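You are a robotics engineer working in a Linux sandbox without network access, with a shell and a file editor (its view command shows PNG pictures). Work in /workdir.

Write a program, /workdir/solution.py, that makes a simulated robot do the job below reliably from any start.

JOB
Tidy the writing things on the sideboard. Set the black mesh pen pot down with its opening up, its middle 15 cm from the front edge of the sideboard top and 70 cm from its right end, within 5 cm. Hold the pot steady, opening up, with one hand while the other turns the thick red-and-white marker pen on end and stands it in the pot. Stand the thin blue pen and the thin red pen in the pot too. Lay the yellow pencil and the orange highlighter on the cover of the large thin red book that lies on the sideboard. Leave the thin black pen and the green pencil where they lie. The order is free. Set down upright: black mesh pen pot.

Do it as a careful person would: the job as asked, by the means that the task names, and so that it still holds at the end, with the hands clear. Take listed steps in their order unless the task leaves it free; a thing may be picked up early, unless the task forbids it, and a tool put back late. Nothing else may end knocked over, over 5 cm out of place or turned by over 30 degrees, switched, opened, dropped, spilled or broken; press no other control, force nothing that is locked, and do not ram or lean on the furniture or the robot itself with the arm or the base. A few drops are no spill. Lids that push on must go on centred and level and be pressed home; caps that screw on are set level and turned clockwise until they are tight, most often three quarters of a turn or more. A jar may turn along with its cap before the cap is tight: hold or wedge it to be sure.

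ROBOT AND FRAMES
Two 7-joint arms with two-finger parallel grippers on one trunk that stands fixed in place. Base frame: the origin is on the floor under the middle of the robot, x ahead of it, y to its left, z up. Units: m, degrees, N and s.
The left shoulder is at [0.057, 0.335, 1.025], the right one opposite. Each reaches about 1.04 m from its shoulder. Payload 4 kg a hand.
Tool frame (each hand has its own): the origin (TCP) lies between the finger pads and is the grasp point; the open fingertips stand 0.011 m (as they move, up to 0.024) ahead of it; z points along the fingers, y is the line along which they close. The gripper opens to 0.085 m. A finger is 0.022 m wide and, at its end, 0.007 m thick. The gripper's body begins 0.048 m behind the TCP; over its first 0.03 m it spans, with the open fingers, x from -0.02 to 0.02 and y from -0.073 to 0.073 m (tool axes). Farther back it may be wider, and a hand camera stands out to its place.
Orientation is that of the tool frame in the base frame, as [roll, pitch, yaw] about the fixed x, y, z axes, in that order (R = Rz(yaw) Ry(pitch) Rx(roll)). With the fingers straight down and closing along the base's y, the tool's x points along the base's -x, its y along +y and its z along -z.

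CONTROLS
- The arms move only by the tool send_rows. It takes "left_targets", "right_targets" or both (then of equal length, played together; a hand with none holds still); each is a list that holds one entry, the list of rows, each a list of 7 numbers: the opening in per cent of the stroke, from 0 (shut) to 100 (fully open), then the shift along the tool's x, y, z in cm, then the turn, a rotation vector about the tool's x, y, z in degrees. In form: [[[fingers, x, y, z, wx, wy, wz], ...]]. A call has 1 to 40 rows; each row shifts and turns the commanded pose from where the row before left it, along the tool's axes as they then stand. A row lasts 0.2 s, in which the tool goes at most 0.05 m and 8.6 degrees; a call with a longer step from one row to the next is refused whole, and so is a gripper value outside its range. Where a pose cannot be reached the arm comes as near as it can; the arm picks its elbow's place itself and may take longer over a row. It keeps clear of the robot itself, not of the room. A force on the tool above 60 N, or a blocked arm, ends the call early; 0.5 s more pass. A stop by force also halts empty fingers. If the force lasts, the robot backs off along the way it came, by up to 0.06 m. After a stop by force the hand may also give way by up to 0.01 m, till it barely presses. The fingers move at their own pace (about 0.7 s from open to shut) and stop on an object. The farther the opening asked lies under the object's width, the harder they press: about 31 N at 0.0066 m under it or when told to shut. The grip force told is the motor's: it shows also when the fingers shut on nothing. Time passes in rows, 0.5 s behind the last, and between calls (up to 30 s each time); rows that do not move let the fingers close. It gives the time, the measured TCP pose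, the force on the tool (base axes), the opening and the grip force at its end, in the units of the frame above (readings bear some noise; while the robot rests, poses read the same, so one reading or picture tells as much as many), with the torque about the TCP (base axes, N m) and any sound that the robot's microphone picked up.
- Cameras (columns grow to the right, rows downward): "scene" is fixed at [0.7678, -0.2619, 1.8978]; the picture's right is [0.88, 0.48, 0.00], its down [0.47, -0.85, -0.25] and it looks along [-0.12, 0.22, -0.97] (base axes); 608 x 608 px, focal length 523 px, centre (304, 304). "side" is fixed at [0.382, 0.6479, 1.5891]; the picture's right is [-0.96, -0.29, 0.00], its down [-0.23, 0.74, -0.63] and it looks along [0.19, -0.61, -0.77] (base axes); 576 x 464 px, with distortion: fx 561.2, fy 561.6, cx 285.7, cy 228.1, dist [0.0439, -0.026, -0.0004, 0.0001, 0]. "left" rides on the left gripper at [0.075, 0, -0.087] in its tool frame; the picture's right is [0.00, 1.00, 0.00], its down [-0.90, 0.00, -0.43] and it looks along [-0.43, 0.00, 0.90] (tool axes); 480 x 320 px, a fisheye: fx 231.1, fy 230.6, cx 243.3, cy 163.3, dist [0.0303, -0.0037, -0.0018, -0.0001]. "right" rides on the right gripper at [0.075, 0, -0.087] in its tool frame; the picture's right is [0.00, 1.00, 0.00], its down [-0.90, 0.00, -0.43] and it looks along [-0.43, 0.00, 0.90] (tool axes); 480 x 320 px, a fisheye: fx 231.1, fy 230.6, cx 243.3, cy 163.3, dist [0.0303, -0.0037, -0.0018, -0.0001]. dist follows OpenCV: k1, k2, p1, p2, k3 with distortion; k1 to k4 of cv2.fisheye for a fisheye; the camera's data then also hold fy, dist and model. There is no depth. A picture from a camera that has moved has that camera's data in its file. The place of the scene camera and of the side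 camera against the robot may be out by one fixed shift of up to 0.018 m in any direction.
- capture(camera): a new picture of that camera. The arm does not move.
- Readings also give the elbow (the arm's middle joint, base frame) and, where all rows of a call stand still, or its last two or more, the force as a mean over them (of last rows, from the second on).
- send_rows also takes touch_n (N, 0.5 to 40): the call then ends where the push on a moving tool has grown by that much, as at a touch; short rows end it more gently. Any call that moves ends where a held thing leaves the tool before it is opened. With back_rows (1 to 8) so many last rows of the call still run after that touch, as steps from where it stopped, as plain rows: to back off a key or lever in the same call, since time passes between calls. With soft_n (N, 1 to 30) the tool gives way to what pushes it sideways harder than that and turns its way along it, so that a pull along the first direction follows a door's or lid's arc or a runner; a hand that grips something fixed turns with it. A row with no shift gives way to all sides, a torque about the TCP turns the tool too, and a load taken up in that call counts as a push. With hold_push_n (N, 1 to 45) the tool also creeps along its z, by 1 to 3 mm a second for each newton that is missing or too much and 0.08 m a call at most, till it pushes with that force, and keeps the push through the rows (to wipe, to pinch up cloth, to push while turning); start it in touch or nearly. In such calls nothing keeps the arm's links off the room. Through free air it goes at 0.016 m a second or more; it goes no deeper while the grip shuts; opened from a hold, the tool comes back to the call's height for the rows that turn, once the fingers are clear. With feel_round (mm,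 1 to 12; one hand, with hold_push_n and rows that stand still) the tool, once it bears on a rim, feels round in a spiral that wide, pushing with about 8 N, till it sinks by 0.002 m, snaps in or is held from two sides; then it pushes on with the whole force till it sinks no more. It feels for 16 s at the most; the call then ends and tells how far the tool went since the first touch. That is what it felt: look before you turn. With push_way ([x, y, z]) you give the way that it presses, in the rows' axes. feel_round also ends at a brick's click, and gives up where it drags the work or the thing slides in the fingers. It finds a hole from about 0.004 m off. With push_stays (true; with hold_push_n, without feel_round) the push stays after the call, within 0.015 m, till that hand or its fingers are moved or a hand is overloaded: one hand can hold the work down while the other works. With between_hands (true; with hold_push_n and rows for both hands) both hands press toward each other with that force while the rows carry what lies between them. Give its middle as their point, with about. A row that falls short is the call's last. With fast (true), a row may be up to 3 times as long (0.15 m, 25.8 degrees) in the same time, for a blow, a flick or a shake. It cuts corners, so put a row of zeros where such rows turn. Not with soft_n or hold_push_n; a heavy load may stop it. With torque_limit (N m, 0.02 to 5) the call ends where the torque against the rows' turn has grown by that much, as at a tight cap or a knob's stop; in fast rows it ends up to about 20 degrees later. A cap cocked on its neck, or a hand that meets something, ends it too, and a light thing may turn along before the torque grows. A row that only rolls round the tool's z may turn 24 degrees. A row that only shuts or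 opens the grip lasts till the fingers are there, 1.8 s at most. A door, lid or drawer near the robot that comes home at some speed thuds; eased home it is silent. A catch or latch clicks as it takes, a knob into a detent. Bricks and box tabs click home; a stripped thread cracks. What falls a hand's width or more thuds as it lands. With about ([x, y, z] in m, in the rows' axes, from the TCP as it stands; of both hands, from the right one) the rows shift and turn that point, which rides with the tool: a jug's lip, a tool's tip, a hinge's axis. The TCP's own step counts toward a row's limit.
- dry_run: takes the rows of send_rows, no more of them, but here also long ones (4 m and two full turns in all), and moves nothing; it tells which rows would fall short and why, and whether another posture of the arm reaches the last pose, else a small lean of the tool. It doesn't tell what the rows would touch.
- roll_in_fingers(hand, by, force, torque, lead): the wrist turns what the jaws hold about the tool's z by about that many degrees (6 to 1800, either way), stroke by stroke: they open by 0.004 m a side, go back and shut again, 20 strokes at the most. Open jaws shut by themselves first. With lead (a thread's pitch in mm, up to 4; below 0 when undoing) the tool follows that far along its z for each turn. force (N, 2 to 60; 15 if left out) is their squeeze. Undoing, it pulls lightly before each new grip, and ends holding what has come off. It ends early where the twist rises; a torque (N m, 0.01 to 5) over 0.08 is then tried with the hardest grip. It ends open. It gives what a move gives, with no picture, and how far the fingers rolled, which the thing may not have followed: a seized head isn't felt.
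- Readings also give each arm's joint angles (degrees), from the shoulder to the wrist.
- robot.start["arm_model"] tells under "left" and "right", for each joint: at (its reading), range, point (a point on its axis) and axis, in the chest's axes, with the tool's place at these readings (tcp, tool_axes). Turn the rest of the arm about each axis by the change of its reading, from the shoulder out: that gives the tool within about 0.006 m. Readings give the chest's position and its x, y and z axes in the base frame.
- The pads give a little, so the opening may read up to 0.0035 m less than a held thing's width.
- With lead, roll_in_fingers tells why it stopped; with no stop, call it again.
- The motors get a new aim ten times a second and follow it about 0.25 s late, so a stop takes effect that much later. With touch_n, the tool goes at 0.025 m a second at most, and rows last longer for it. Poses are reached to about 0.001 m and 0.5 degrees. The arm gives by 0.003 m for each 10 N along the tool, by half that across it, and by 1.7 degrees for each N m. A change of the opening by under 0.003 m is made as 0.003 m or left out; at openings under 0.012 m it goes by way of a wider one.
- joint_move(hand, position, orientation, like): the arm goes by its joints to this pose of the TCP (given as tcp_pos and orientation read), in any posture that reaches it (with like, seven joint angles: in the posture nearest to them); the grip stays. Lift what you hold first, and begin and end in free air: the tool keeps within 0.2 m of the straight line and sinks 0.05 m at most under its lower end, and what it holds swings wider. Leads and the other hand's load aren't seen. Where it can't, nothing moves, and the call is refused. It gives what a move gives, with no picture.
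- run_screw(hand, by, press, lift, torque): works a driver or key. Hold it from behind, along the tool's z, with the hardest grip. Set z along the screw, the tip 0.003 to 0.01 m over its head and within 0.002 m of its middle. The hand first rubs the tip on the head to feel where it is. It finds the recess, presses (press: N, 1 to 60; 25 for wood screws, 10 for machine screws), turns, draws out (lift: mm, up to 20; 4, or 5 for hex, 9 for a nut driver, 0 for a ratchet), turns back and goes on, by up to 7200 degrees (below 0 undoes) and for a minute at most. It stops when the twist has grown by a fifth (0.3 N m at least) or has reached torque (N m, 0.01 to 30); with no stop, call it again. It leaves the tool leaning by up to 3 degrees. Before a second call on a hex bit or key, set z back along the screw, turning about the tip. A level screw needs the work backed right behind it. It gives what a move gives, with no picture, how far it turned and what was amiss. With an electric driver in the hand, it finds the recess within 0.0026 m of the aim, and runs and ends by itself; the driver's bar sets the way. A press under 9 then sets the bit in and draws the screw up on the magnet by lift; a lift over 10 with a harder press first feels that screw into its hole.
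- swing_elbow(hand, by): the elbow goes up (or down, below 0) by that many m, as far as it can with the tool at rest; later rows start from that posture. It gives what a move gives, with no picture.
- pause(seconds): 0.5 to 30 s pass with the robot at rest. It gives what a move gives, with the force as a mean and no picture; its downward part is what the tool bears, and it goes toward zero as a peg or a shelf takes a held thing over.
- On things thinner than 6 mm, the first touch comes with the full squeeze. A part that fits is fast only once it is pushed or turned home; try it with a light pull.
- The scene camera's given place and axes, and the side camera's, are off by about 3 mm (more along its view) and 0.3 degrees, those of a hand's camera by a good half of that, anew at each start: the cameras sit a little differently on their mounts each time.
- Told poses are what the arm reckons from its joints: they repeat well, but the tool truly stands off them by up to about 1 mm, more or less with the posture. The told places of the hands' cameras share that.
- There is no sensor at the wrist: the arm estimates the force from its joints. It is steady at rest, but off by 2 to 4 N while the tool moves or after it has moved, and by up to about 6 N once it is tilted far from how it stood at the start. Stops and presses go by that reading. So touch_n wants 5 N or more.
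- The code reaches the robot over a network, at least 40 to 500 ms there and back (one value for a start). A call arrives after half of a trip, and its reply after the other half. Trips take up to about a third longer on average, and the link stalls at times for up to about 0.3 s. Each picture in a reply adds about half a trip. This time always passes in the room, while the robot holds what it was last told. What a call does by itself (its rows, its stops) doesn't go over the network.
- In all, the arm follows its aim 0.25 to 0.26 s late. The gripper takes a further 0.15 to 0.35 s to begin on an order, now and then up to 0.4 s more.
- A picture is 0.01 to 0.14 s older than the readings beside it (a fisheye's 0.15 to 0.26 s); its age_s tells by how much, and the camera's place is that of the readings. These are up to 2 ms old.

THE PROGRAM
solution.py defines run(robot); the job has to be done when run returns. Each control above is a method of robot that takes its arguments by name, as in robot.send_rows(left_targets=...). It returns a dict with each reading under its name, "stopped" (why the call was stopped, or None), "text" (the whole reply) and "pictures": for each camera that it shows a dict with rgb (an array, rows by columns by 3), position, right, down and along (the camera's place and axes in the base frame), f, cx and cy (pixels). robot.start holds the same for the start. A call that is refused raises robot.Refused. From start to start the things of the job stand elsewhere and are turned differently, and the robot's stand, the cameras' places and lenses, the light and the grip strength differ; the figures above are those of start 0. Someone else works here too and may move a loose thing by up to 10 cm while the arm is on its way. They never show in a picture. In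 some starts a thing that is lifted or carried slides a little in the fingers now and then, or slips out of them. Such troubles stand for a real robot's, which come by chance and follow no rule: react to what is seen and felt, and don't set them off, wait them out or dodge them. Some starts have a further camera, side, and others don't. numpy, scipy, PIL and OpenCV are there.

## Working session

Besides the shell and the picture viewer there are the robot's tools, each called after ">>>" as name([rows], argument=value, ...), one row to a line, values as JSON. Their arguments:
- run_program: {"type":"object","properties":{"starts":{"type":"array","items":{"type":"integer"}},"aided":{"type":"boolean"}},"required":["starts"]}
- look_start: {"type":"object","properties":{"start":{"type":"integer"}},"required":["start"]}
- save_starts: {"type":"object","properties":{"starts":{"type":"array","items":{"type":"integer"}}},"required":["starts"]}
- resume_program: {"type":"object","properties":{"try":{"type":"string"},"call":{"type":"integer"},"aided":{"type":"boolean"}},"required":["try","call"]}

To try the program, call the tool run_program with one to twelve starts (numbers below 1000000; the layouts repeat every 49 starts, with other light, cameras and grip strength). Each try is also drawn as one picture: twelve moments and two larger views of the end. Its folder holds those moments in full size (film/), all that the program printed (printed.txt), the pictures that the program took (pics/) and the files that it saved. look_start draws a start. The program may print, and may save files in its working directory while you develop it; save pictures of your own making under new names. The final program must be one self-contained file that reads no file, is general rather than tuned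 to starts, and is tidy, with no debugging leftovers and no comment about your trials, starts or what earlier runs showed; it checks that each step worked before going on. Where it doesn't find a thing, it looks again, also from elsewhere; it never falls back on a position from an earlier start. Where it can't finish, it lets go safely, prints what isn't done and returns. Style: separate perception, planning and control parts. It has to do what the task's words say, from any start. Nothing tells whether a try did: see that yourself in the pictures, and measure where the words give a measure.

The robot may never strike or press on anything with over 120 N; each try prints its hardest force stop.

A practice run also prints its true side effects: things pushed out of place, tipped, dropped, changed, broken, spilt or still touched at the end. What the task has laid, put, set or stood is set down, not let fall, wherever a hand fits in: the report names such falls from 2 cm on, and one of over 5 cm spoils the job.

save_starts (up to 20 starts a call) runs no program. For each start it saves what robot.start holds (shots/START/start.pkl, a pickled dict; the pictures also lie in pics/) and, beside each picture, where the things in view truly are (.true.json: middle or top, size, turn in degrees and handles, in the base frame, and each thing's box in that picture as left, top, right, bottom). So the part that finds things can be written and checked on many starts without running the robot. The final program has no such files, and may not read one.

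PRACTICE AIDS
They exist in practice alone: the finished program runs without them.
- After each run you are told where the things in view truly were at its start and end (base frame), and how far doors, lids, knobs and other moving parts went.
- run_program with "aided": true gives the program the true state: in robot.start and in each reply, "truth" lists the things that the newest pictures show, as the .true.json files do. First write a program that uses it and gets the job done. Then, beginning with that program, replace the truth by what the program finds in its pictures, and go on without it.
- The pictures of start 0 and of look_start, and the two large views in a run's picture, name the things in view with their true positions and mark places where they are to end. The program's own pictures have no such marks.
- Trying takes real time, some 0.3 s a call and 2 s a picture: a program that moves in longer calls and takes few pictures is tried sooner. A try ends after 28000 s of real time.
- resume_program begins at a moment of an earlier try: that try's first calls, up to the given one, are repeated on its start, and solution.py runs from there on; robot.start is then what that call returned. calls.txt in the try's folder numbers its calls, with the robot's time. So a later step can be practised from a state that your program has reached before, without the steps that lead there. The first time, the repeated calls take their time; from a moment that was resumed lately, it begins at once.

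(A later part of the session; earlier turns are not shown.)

View /workdir/dev/m0.png

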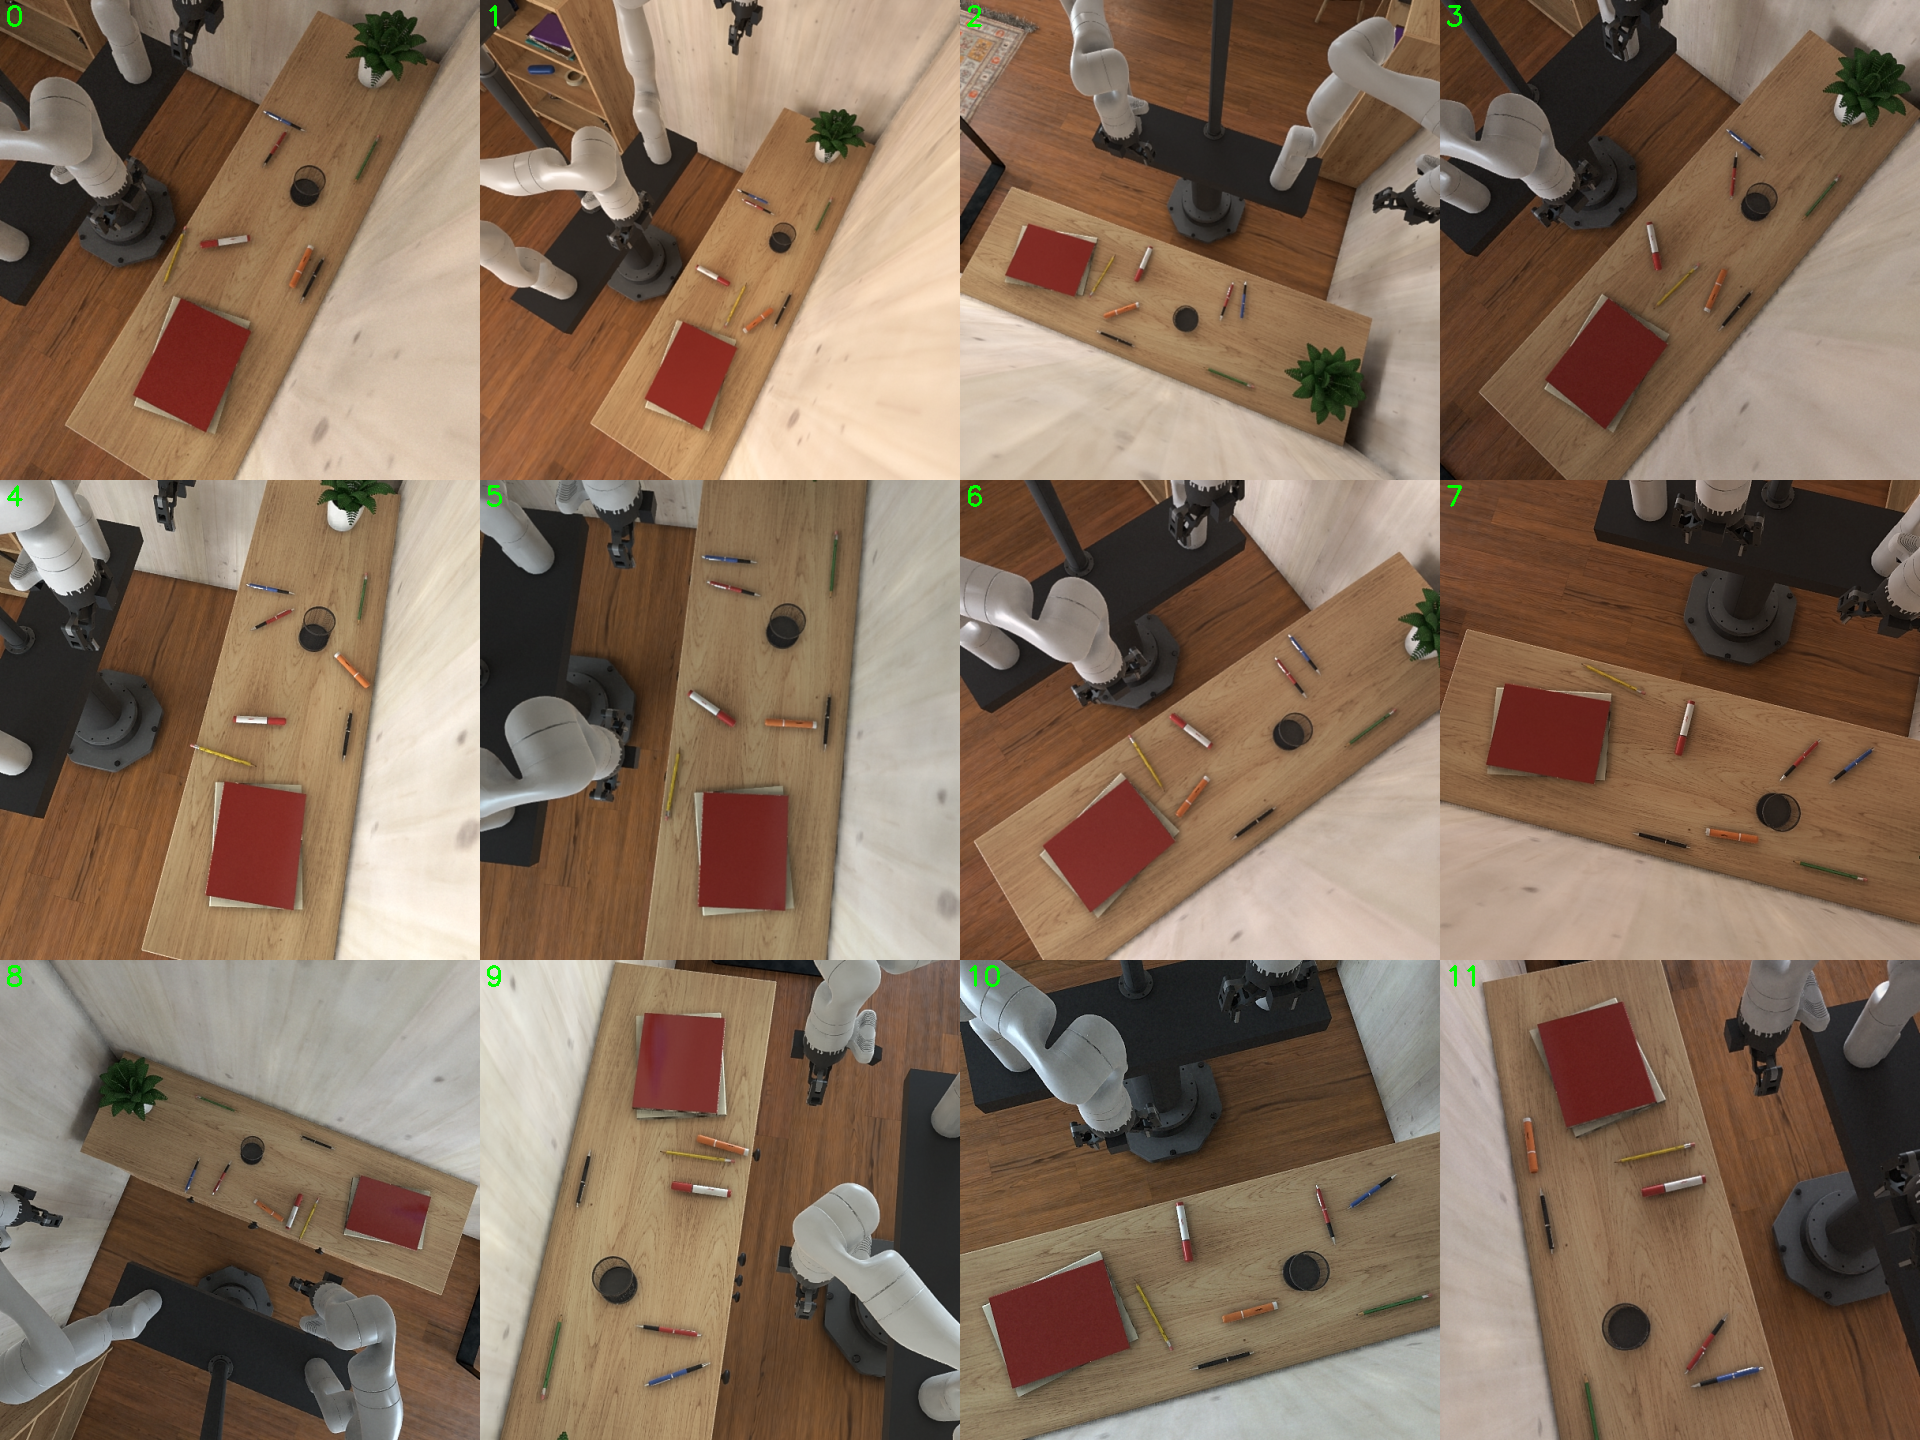

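```bash
cd /workdir; cat > dev/common.py <<'E'
import pickle, json, numpy as np, cv2, os
def load(s):
    st=pickle.load(open(f'/workdir/shots/{s}/start.pkl','rb'))
    th={}
    for c in st['pictures']:
        for t in json.load(open(f'/workdir/shots/{s}/pics/000_{c}.true.json'))['things']:
            k=(t['name'],tuple(t.get('centre',t.get('top'))))
            if k not in th: th[k]=t
    return st,list(th.values())
def project(p,P):
    P=np.asarray(P,float); d=P-p['position']
    x=d@p['right'];y=d@p['down'];z=d@p['along']
    m=p.get('model'); fy=p.get('fy',p['f'])
    if m=='fisheye':
        r=np.hypot(x,y)+1e-12; t=np.arctan2(r,z);k=p['dist'];t2=t*t
        td=t*(1+t2*(k[0]+t2*(k[1]+t2*(k[2]+t2*k[3]))))
        a=x/r*td;b=y/r*td
    else:
        a=x/z;b=y/z
        if 'dist' in p:
            k1,k2,p1,p2,k3=p['dist'];r2=a*a+b*b;s=1+r2*(k1+r2*(k2+r2*k3))
            a,b=a*s+2*p1*a*b+p2*(r2+2*a*a),b*s+p1*(r2+2*b*b)+2*p2*a*b
    return np.stack([p['f']*a+p['cx'],fy*b+p['cy']],-1)
def ortho(p,z=0.805,x0=0.38,x1=1.0,y0=-0.75,y1=0.8,res=0.002):
    xs=np.arange(x1,x0,-res);ys=np.arange(y1,y0,-res)
    X,Y=np.meshgrid(xs,ys,indexing='ij')
    uv=project(p,np.stack([X,Y,np.full_like(X,z)],-1)).astype(np.float32)
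    return cv2.remap(p['rgb'],uv[...,0],uv[...,1],cv2.INTER_CUBIC)
E
python3 - <<'E'
import sys; sys.path.insert(0,'dev')
from common import *
ims=[]
for s in range(60):
    st,th=load(s)
    top=[t for t in th if t['name']=='sideboard top'][0]
    c=np.array(top['top'])
    o=f"{s:2d} top {c[0]:.3f} {c[1]:.3f} {c[2]:.3f} y{top['yaw']:.0f} {top['size']}"
    for t in th:
        if t['name'] in('sideboard top',): continue
        if t['name']=='paperback' and t['size'][0]>0.011: continue
        d=np.array(t['centre'])-c
        o+=f" |{t['name'][:6]} {d[0]*1000:.0f},{d[1]*1000:.0f},{t['yaw']:.0f}"+(f" T{t['tilt']}" if t['tilt'] and t['name']!='paperback' else '')
    print(o)
    im=ortho(st['pictures']['scene'],res=0.0033)[:,:,::-1].copy()
    cv2.putText(im,str(s),(5,25),0,0.9,(0,255,0),2)
    ims.append(im)
for g in range(2):
    cv2.imwrite(f'dev/o{g}.png',np.vstack([np.hstack(ims[g*28+i*4:g*28+i*4+4]) for i in range(7)]))
E
```

```text
 0 top 0.688 0.070 0.800 y-90 [1.34, 0.408] |pen po 32,122,-90 |marker -93,-108,-142 |pen -118,292,0 |pen -105,200,-93 |pencil -192,-208,-79 |paperb -8,-420,-63 |highli 119,-70,-88
 1 top 0.638 0.070 0.800 y-90 [1.34, 0.408] |pen po 46,120,152 |marker -108,-110,0 |pen -127,243,-178 |pen -88,210,0 |pencil 12,-162,92 |paperb -8,-420,-63 |highli 103,-169,66
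 2 top 0.688 0.070 0.800 y-90 [1.34, 0.408] |pen po 19,104,-19 |marker -108,-110,0 |pen -113,266,-168 |pen -88,210,0 |pencil -18,-229,173 |paperb -8,-420,-63 |highli 68,-116,-50
 3 top 0.688 0.020 0.800 y-90 [1.34, 0.408] |pen po 20,156,-3 |marker -120,-114,-37 |pen -118,280,0 |pen -84,189,124 |pencil -1,-152,-94 |paperb -8,-420,-63 |highli 86,-94,107
 4 top 0.738 0.020 0.800 y-90 [1.34, 0.408] |pen po 28,144,21 |marker -66,-123,10 |pen -118,268,0 |pen -95,174,-138 |pencil -137,-232,-6 |paperb -8,-420,-63 |highli 145,71,-38
 5 top 0.688 0.070 0.800 y-90 [1.34, 0.408] |pen po 32,110,-90 |marker -120,-98,-29 |pen -118,280,0 |pen -99,206,-9 |pencil -191,-288,87 |paperb -8,-420,-63 |highli 73,-112,-177
 6 top 0.688 0.070 0.800 y-90 [1.34, 0.408] |pen po 32,110,-90 |marker -124,-91,-163 |pen -118,280,0 |pen -88,210,0 |pencil -123,-234,-2 |paperb -8,-420,-63 |highli 18,-186,-74
 7 top 0.738 0.020 0.800 y-90 [1.34, 0.408] |pen po 39,141,3 |marker -99,-110,0 |pen -109,298,-39 |pen -92,176,-31 |pencil -175,-308,-102 |paperb -8,-420,-63 |highli 120,59,95
 8 top 0.688 0.070 0.800 y-90 [1.34, 0.408] |pen po 14,110,-90 |marker -126,-110,0 |pen -136,280,0 |pen -106,177,-7 |pencil -132,-168,176 |paperb -8,-420,-63 |highli -156,-22,-104
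 9 top 0.738 0.070 0.800 y-90 [1.34, 0.408] |pen po 34,132,-141 |marker -108,-110,0 |pen -123,297,-153 |pen -88,210,0 |pencil -88,-190,0 |paperb -8,-420,-63 |highli -140,-224,-9
10 top 0.738 0.070 0.800 y-90 [1.34, 0.408] |pen po 22,120,-22 |marker -131,-110,-5 |pen -112,331,110 |pen -88,210,0 |pencil 29,-220,-165 |paperb -8,-420,-63 |highli 77,-14,-90
11 top 0.688 0.020 0.800 y-90 [1.34, 0.408] |pen po 42,149,-176 |marker -108,-110,0 |pen -118,280,0 |pen -98,212,-140 |pencil -88,-190,0 |paperb -8,-420,-63 |highli 165,-267,88
12 top 0.638 0.070 0.800 y-90 [1.34, 0.408] |pen po 67,164,83 |marker -91,-110,0 |pen -101,280,0 |pen -87,181,-90 |pencil 52,-224,-177 |paperb -8,-420,-63 |highli -46,-172,-18
13 top 0.688 0.070 0.800 y-90 [1.34, 0.408] |pen po 15,110,-90 |marker -124,-102,148 |pen -135,280,0 |pen -105,210,0 |pencil 10,-164,108 |paperb -8,-420,-63 |highli 114,65,61
14 top 0.638 0.120 0.800 y-90 [1.34, 0.408] |pen po 19,128,-143 |marker -108,-94,0 |pen -118,296,0 |pen -90,198,62 |pencil 11,-137,-1 |paperb -8,-420,-63 |highli 62,-67,-43
15 top 0.688 0.070 0.800 y-90 [1.34, 0.408] |pen po 51,195,104 |marker -96,-110,0 |pen -106,280,0 |pen -83,219,-178 |pencil -70,-163,4 |paperb -8,-420,-63 |highli 100,-176,-49
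16 top 0.688 0.070 0.800 y-90 [1.34, 0.408] |pen po 32,110,-90 |marker -108,-110,0 |pen -118,280,0 |pen -79,187,-74 |pencil 119,-160,-84 |paperb -8,-420,-63 |highli -113,-208,157
17 top 0.688 0.120 0.800 y-90 [1.34, 0.408] |pen po 32,118,-90 |marker -77,-115,168 |pen -118,288,0 |pen -88,218,0 |pencil -204,-197,-91 |paperb -8,-420,-63 |highli 76,-56,7
18 top 0.688 0.070 0.800 y-90 [1.34, 0.408] |pen po 18,132,-62 |marker -108,-96,0 |pen -118,294,0 |pen -88,224,0 |pencil -126,-207,176 |paperb -8,-420,-63 |highli 37,-154,31
19 top 0.638 0.120 0.800 y-90 [1.34, 0.408] |pen po 32,101,-90 |marker -71,-111,144 |pen -118,271,0 |pen -88,201,0 |pencil -88,-199,0 |paperb -8,-420,-63 |highli 61,-41,-130
20 top 0.738 0.070 0.800 y-90 [1.34, 0.408] |pen po 32,120,-90 |marker -87,-120,-10 |pen -118,290,0 |pen -92,189,-166 |pencil -166,49,56 |paperb -8,-420,-63 |highli 57,-51,40
21 top 0.688 0.020 0.800 y-90 [1.34, 0.408] |pen po 50,110,-90 |marker -90,-110,0 |pen -100,280,0 |pen -68,177,146 |pencil -127,-198,29 |paperb -8,-420,-63 |highli 93,-124,-61
22 top 0.738 0.020 0.800 y-90 [1.34, 0.408] |pen po 15,144,-6 |marker -124,-110,0 |pen -134,280,0 |pen -104,210,0 |pencil -104,-190,0 |paperb -8,-420,-63 |highli -108,-231,0
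23 top 0.688 0.020 0.800 y-90 [1.34, 0.408] |pen po 14,131,-90 |marker -78,-112,-172 |pen -138,280,0 |pen -98,155,-136 |pencil -124,-193,-20 |paperb -8,-420,-63 |highli 45,-63,95
24 top 0.688 0.070 0.800 y-90 [1.34, 0.408] |pen po 14,138,-149 |marker -78,-125,23 |pen -130,280,0 |pen -105,181,-105 |pencil -203,-31,-90 |paperb -8,-420,-63 |highli 153,53,-26
25 top 0.638 0.070 0.800 y-90 [1.34, 0.408] |pen po 19,162,6 |marker -100,-97,-4 |pen -118,280,0 |pen -83,189,78 |pencil 65,-224,169 |paperb -8,-420,-63 |highli 56,-97,36
26 top 0.638 0.070 0.800 y-90 [1.34, 0.408] |pen po 50,142,-100 |marker -106,-96,-176 |pen -118,280,0 |pen -74,185,-37 |pencil -81,-215,-162 |paperb -8,-420,-63 |highli 152,-288,-80
27 top 0.738 0.070 0.800 y-90 [1.34, 0.408] |pen po 45,157,37 |marker -82,-99,13 |pen -118,293,0 |pen -99,200,98 |pencil -133,-226,-11 |paperb -8,-420,-63 |highli 77,33,-39
28 top 0.738 0.120 0.800 y-90 [1.34, 0.408] |pen po 40,181,93 |marker -97,-94,152 |pen -131,318,-93 |pen -103,198,-157 |pencil -88,-190,0 |paperb -8,-420,-63 |highli 70,-120,-33
29 top 0.738 0.070 0.800 y-90 [1.34, 0.408] |pen po 45,110,-90 |marker -95,-110,0 |pen -105,280,0 |pen -73,188,1 |pencil -117,-224,-165 |paperb -8,-420,-63 |highli 118,-83,110
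30 top 0.738 0.070 0.800 y-90 [1.34, 0.408] |pen po 66,144,-28 |marker -80,-99,-4 |pen -100,266,-26 |pen -77,210,0 |pencil -141,-199,-162 T5 |paperb -8,-420,-63 |highli 96,19,177
31 top 0.638 0.020 0.800 y-90 [1.34, 0.408] |pen po 32,110,-90 |marker -108,-110,0 |pen -123,242,3 |pen -88,210,0 |pencil -1,-192,-148 |paperb -8,-420,-63 |highli 116,24,-76
32 top 0.638 0.020 0.800 y-90 [1.34, 0.408] |pen po 27,132,11 |marker -108,-110,0 |pen -134,255,-9 |pen -88,210,0 |pencil -140,-224,9 |paperb -8,-420,-63 |highli 62,-189,129
33 top 0.638 0.120 0.800 y-90 [1.34, 0.408] |pen po 35,137,-99 |marker -108,-110,0 |pen -118,280,0 |pen -105,188,-124 |pencil -113,-190,170 |paperb -8,-420,-63 |highli 64,-70,-179 |pencil 142,300,-90 |fern 42,560,-90
34 top 0.638 0.070 0.800 y-90 [1.34, 0.408] |pen po 20,110,-90 |marker -120,-110,0 |pen -130,280,0 |pen -104,227,-7 |pencil -121,-198,-179 |paperb -8,-420,-63 |highli 13,-68,-177
35 top 0.688 0.070 0.800 y-90 [1.34, 0.408] |pen po 51,110,-90 |marker -89,-110,0 |pen -99,280,0 |pen -81,179,92 |pencil -20,-225,-5 |paperb -8,-420,-63 |highli 70,-67,-133
36 top 0.738 0.070 0.800 y-90 [1.34, 0.408] |pen po 14,110,-90 |marker -111,-109,4 |pen -136,280,0 |pen -93,199,-22 |pencil -106,-190,0 |paperb -8,-420,-63 |highli 148,62,-52
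37 top 0.688 0.020 0.800 y-90 [1.34, 0.408] |pen po 24,95,124 |marker -108,-122,0 |pen -118,268,0 |pen -88,198,0 |pencil -66,-174,-8 |paperb -8,-420,-63 |highli 38,-42,-93
38 top 0.688 0.120 0.800 y-90 [1.34, 0.408] |pen po 32,110,-90 |marker -108,-110,0 |pen -118,280,0 |pen -89,176,42 |pencil -200,-87,-85 |paperb -8,-420,-63 |highli -150,-208,2
39 top 0.688 0.020 0.800 y-90 [1.34, 0.408] |pen po 17,110,-90 |marker -88,-108,170 |pen -133,280,0 |pen -103,210,0 |pencil -189,-115,83 |paperb -8,-420,-63 |highli 63,-23,42
40 top 0.638 0.070 0.800 y-90 [1.34, 0.408] |pen po 44,142,-1 |marker -108,-110,0 |pen -108,344,56 |pen -88,210,0 |pencil -115,-174,-155 |paperb -8,-420,-63 |highli 28,-133,97
41 top 0.688 0.120 0.800 y-90 [1.34, 0.408] |pen po 13,152,10 |marker -108,-98,0 |pen -117,371,-171 |pen -75,191,104 |pencil -140,-194,171 T9 |paperb -8,-420,-63 |highli 80,-41,151
42 top 0.738 0.020 0.800 y-90 [1.34, 0.408] |pen po 51,144,8 |marker -108,-110,0 |pen -111,306,24 |pen -92,241,-7 |pencil -116,-150,-5 |paperb -8,-420,-63 |highli 109,-116,90
43 top 0.638 0.070 0.800 y-90 [1.34, 0.408] |pen po 15,110,-90 |marker -105,-118,-151 |pen -135,280,0 |pen -105,210,0 |pencil -73,-209,-175 |paperb -8,-420,-63 |highli 88,-202,178
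44 top 0.638 0.070 0.800 y-90 [1.34, 0.408] |pen po 32,126,-90 |marker -108,-94,0 |pen -118,296,0 |pen -88,226,0 |pencil 95,-154,-80 |paperb -8,-420,-63 |highli -28,-163,-146
45 top 0.688 0.070 0.800 y-90 [1.34, 0.408] |pen po 15,110,-90 |marker -125,-110,0 |pen -135,280,0 |pen -97,188,-106 |pencil -185,-221,-94 |paperb -8,-420,-63 |highli 46,-163,127
46 top 0.688 0.120 0.800 y-90 [1.34, 0.408] |pen po 12,110,-90 |marker -115,-98,7 |pen -138,280,0 |pen -104,183,-8 |pencil -101,-213,20 |paperb -8,-420,-63 |highli 126,60,56
47 top 0.738 0.020 0.800 y-90 [1.34, 0.408] |pen po 19,119,-137 |marker -108,-94,0 |pen -118,296,0 |pen -101,201,121 |pencil -200,-78,87 |paperb -8,-420,-63 |highli -68,-179,169
48 top 0.688 0.070 0.800 y-90 [1.34, 0.408] |pen po 45,110,-90 |marker -104,-102,9 |pen -105,280,0 |pen -75,210,0 |pencil 7,-105,-92 |paperb -8,-420,-63 |highli 112,-3,-84
49 top 0.688 0.070 0.800 y-90 [1.34, 0.408] |pen po 32,122,-90 |marker -93,-108,-142 |pen -118,292,0 |pen -105,200,-93 |pencil -192,-208,-79 |paperb -8,-420,-63 |highli 119,-70,-88
50 top 0.638 0.070 0.800 y-90 [1.34, 0.408] |pen po 46,120,152 |marker -108,-110,0 |pen -127,243,-178 |pen -88,210,0 |pencil 12,-162,92 |paperb -8,-420,-63 |highli 103,-169,66
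51 top 0.688 0.070 0.800 y-90 [1.34, 0.408] |pen po 19,104,-19 |marker -108,-110,0 |pen -113,266,-168 |pen -88,210,0 |pencil -18,-229,173 |paperb -8,-420,-63 |highli 68,-116,-50
52 top 0.688 0.020 0.800 y-90 [1.34, 0.408] |pen po 20,156,-3 |marker -120,-114,-37 |pen -118,280,0 |pen -84,189,124 |pencil -1,-152,-94 |paperb -8,-420,-63 |highli 86,-94,107
53 top 0.738 0.020 0.800 y-90 [1.34, 0.408] |pen po 28,144,21 |marker -66,-123,10 |pen -118,268,0 |pen -95,174,-138 |pencil -137,-232,-6 |paperb -8,-420,-63 |highli 145,71,-38
54 top 0.688 0.070 0.800 y-90 [1.34, 0.408] |pen po 32,110,-90 |marker -120,-98,-29 |pen -118,280,0 |pen -99,206,-9 |pencil -191,-288,87 |paperb -8,-420,-63 |highli 73,-112,-177
55 top 0.688 0.070 0.800 y-90 [1.34, 0.408] |pen po 32,110,-90 |marker -124,-91,-163 |pen -118,280,0 |pen -88,210,0 |pencil -123,-234,-2 |paperb -8,-420,-63 |highli 18,-186,-74
56 top 0.738 0.020 0.800 y-90 [1.34, 0.408] |pen po 39,141,3 |marker -99,-110,0 |pen -109,298,-39 |pen -92,176,-31 |pencil -175,-308,-102 |paperb -8,-420,-63 |highli 120,59,95
57 top 0.688 0.070 0.800 y-90 [1.34, 0.408] |pen po 14,110,-90 |marker -126,-110,0 |pen -136,280,0 |pen -106,177,-7 |pencil -132,-168,176 |paperb -8,-420,-63 |highli -156,-22,-104
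58 top 0.738 0.070 0.800 y-90 [1.34, 0.408] |pen po 34,132,-141 |marker -108,-110,0 |pen -123,297,-153 |pen -88,210,0 |pencil -88,-190,0 |paperb -8,-420,-63 |highli -140,-224,-9
59 top 0.738 0.070 0.800 y-90 [1.34, 0.408] |pen po 22,120,-22 |marker -131,-110,-5 |pen -112,331,110 |pen -88,210,0 |pencil 29,-220,-165 |paperb -8,-420,-63 |highli 77,-14,-90
```

View /workdir/dev/o0.png

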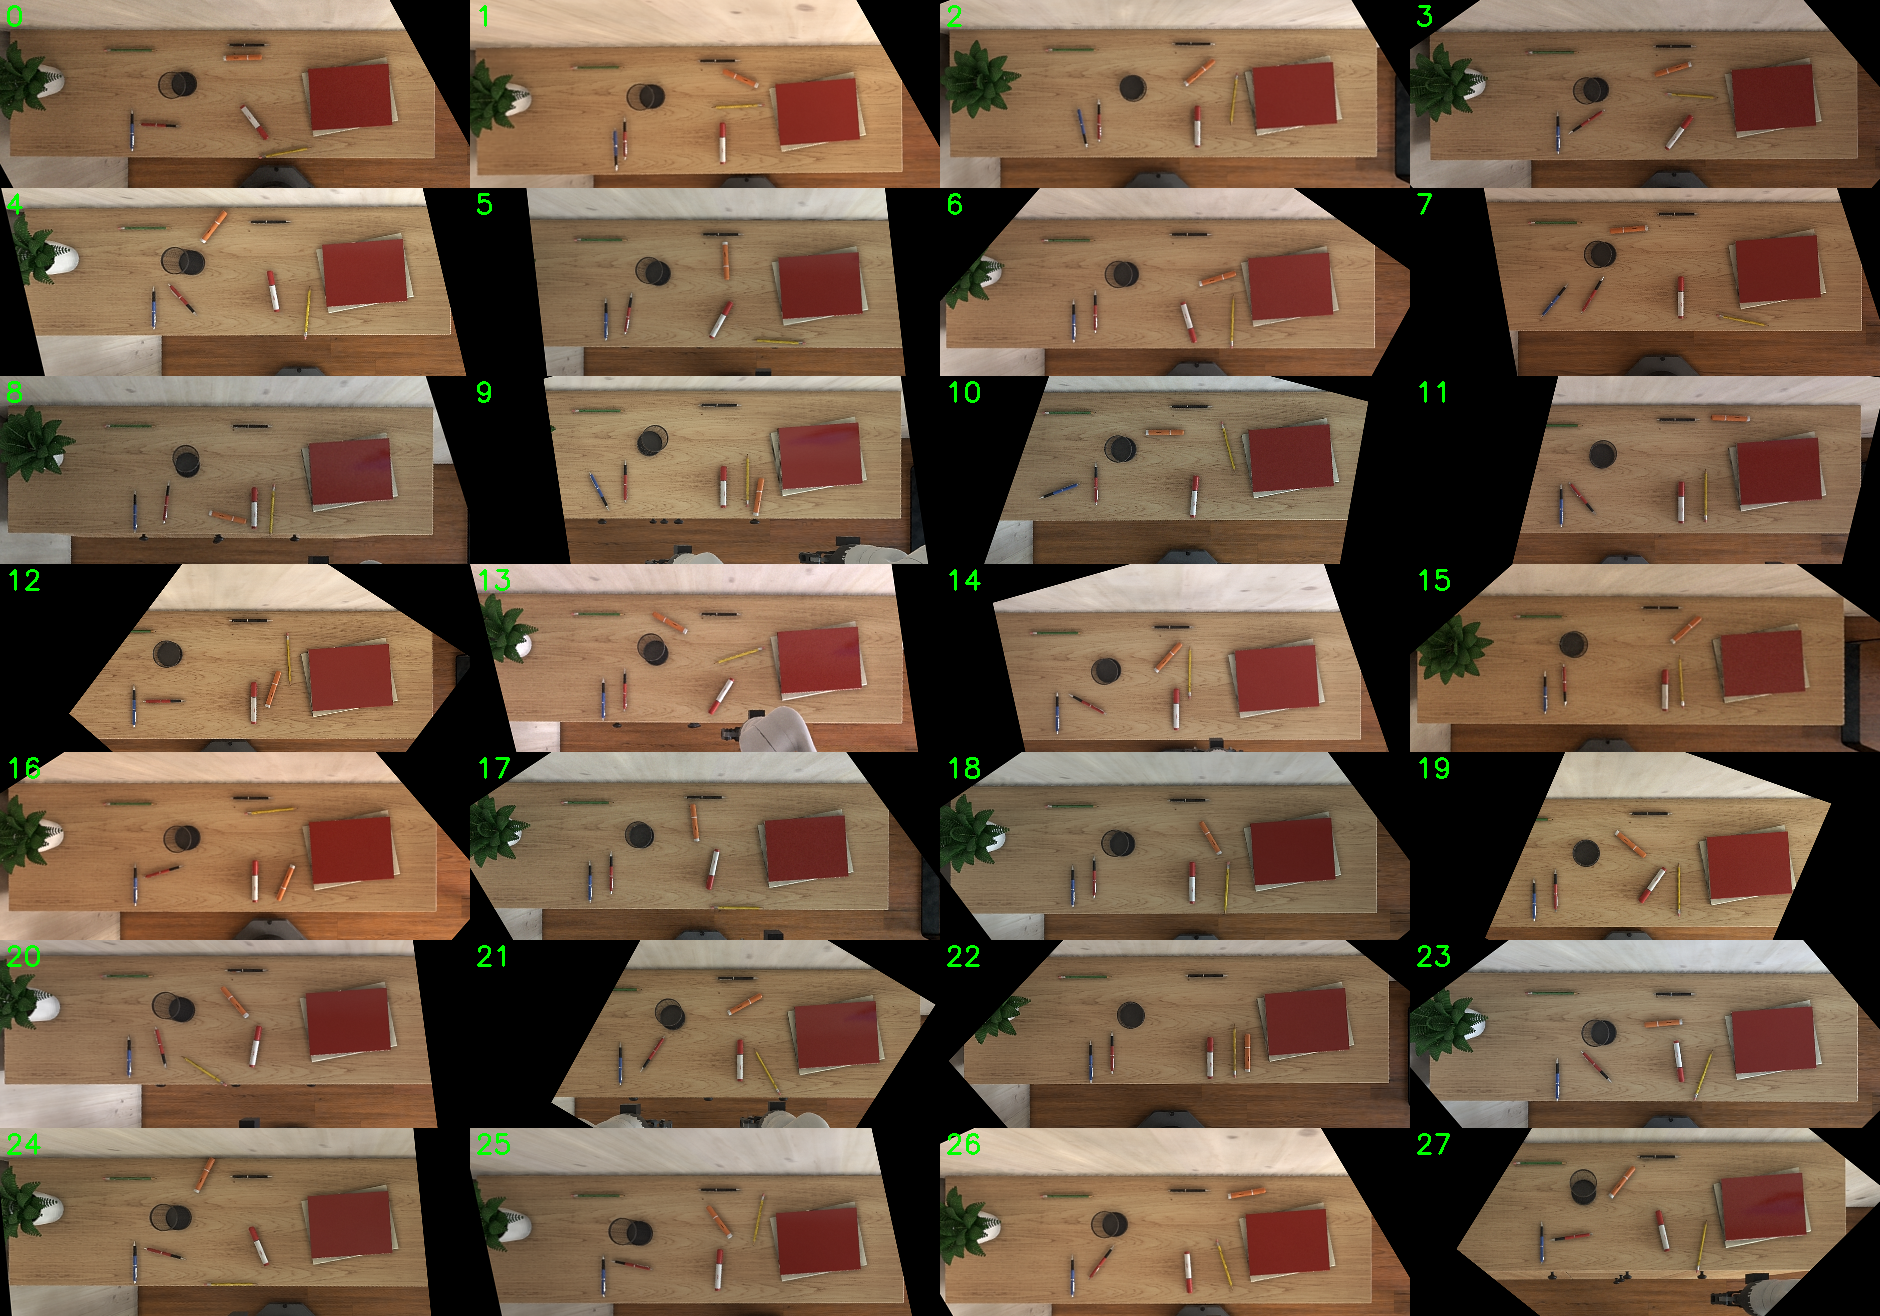

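View /workdir/dev/o1.png

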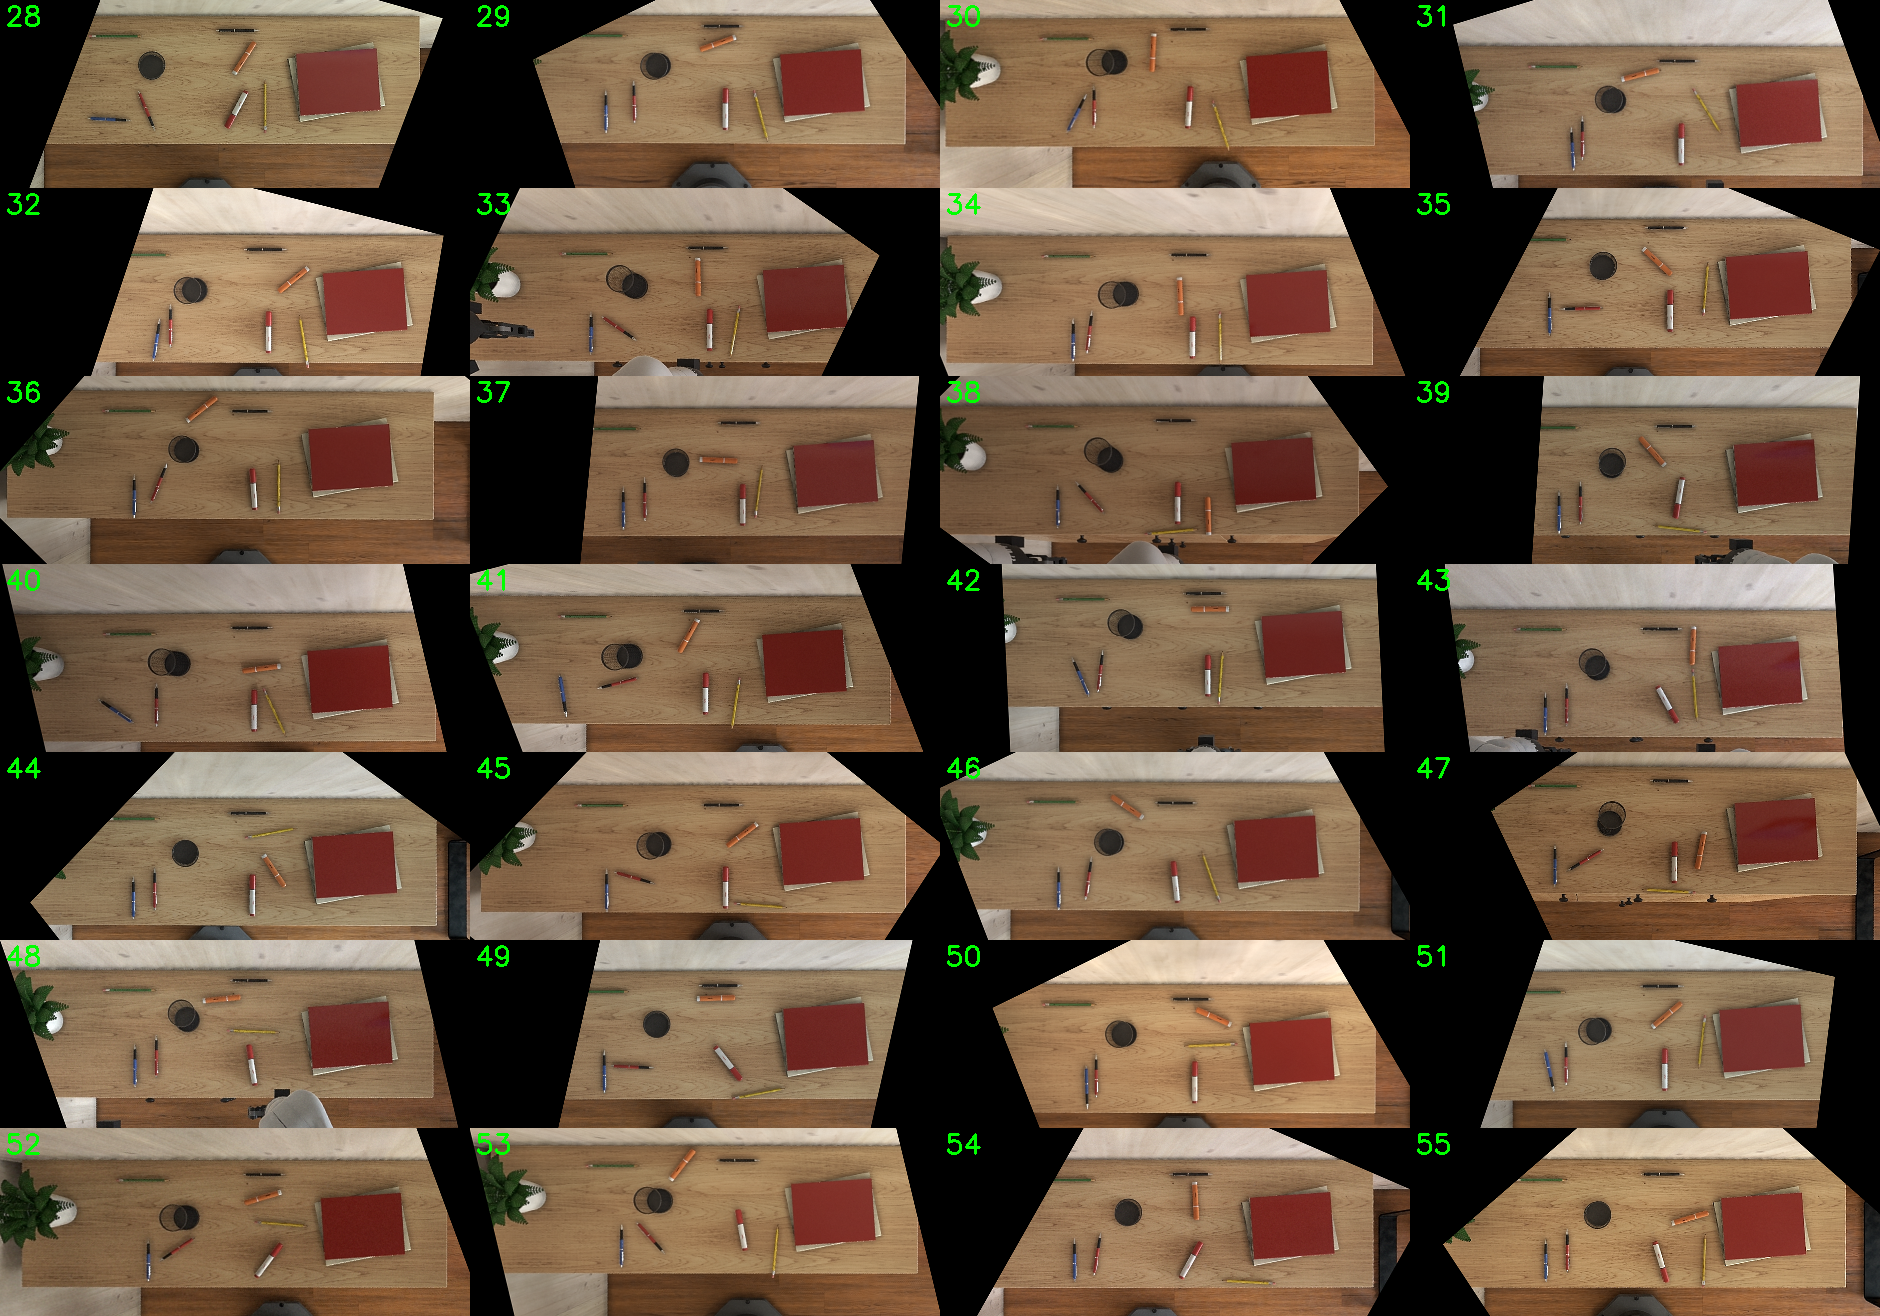

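```bash
cd /workdir; python3 - <<'E'
import sys; sys.path.insert(0,'dev')
from common import *
rows=[]
for s in [0,9,21,33]:
    st,th=load(s)
    r=[]
    for c in ['side']:
        im=st['pictures'][c]['rgb'][:,:,::-1]
        r.append(cv2.resize(im,(800,640),interpolation=cv2.INTER_CUBIC))
    rows.append(r[0])
cv2.imwrite('dev/v.png',np.vstack([np.hstack(rows[:2]),np.hstack(rows[2:])]))
import collections
for s in range(0,60,6):
    st,th=load(s)
    p=st['pictures']
    print(s,p['side']['rgb'].shape,p['side']['position'],p['side']['f'],p['left']['rgb'].shape,p['left']['f'],p['left'].get('model'),p['right']['f'],st['left_tcp_pos'],st['right_tcp_pos'],st['left_orientation'],st['right_orientation'],st['left_joint angles'],st['right_joint angles'])
print(collections.Counter((load(s)[0]['pictures']['left'].get('model'),load(s)[0]['pictures']['left']['rgb'].shape,load(s)[0]['pictures']['scene'].get('model')) for s in range(60)))
E
```

```text
0 (464, 576, 3) [0.382  0.6479 1.5891] 561.2 (320, 480, 3) 231.1 fisheye 231.1 [0.404, 0.219, 1.1779] [0.4403, -0.1324, 1.1193] [-180.0, 0.0, 180.0] [-180.0, 0.0, 180.0] [-33.1, 18.0, -73.4, 73.5, 17.6, 100.7, 143.9] [5.5, 18.6, -32.2, 73.5, 9.8, 90.6, 143.7]
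6 (464, 576, 3) [0.6494 0.5403 1.7269] 578.8 (320, 480, 3) 231.1 fisheye 231.1 [0.3255, 0.1892, 1.2018] [0.4453, -0.1153, 1.0892] [179.9, 0.0, -179.9] [180.0, 0.0, -180.0] [40.8, -1.3, 12.7, 79.2, 0.4, 102.1, 151.9] [9.3, 20.3, -29.4, 76.4, 9.8, 85.8, 142.1]
12 (464, 576, 3) [ 0.7221 -0.8634  1.4423] 428.2 (320, 480, 3) 231.1 fisheye 231.1 [0.3967, 0.2316, 1.1549] [0.359, -0.1115, 1.1684] [-180.0, 0.0, 179.9] [-180.0, 0.0, -180.0] [-22.4, 8.4, -45.8, 80.1, 6.0, 94.0, 157.4] [36.1, 7.9, 0.2, 75.5, 0.0, 96.6, 144.1]
18 (464, 576, 3) [0.5468 0.6545 1.6251] 576.5 (320, 480, 3) 231.1 fisheye 231.1 [0.3339, 0.1739, 1.1778] [0.3506, -0.1361, 1.1862] [-180.0, 0.0, -179.9] [179.9, 0.2, -179.9] [22.3, 0.7, -7.2, 81.6, 0.1, 97.7, 150.4] [34.0, 5.2, 0.6, 75.3, -0.1, 99.3, 146.6]
24 (464, 576, 3) [0.4824 0.6559 1.5538] 553.4 (320, 480, 3) 231.1 fisheye 231.1 [0.3899, 0.2434, 1.1548] [0.4461, -0.1085, 1.0888] [-180.0, -0.1, 179.9] [-180.0, -0.1, 179.8] [-27.1, 7.0, -47.9, 81.5, 5.2, 93.8, 159.9] [13.0, 20.3, -25.0, 75.7, 8.4, 85.9, 142.6]
30 (464, 576, 3) [ 0.7747 -0.8681  1.4534] 430.7 (320, 480, 3) 231.1 fisheye 231.1 [0.378, 0.263, 1.1547] [0.3701, -0.069, 1.1595] [180.0, 0.0, -180.0] [180.0, 0.0, 179.9] [119.8, -25.9, 73.5, 86.7, 25.2, 100.1, 136.7] [39.0, 12.8, -1.2, 71.1, 0.3, 96.2, 139.8]
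36 (464, 576, 3) [ 0.445  -0.8241  1.4835] 495.6 (320, 480, 3) 231.1 fisheye 231.1 [0.387, 0.2478, 1.1187] [0.4408, -0.1305, 1.1189] [180.0, 0.0, 179.9] [180.0, 0.1, 179.9] [-42.6, 9.9, -66.6, 88.4, 9.1, 87.6, 156.0] [4.2, 19.1, -34.8, 73.4, 10.8, 90.6, 142.6]
42 (464, 576, 3) [ 0.7459 -0.7702  1.7236] 341.7 (320, 480, 3) 231.1 fisheye 231.1 [0.3014, 0.5831, 1.1958] [0.441, -0.1313, 1.1181] [-180.0, 0.0, -180.0] [-180.0, 0.0, 180.0] [-31.3, 5.4, 17.7, 73.5, -1.7, 101.4, -131.4] [6.1, 18.6, -31.6, 73.6, 9.7, 90.4, 143.7]
48 (464, 576, 3) [ 0.7575 -0.7058  1.6573] 402.1 (320, 480, 3) 231.1 fisheye 231.1 [0.3852, 0.2509, 1.1374] [0.4488, -0.0982, 1.0896] [-180.0, 0.3, 179.9] [-179.9, 0.2, -180.0] [-39.0, 7.2, -59.5, 85.8, 6.3, 90.3, 159.8] [10.6, 22.2, -31.3, 74.2, 11.5, 86.6, 139.4]
54 (464, 576, 3) [ 0.5899 -0.8029  1.5783] 431.7 (320, 480, 3) 231.1 fisheye 231.1 [0.3303, 0.1795, 1.1902] [0.4304, -0.1617, 1.1441] [-180.0, 0.0, 179.9] [-180.0, 0.0, 180.0] [31.0, -0.1, 2.1, 80.2, 0.0, 99.9, 151.2] [2.1, 15.3, -31.1, 72.9, 7.8, 93.9, 148.2]
Counter({('fisheye', (320, 480, 3), None): 60})
```

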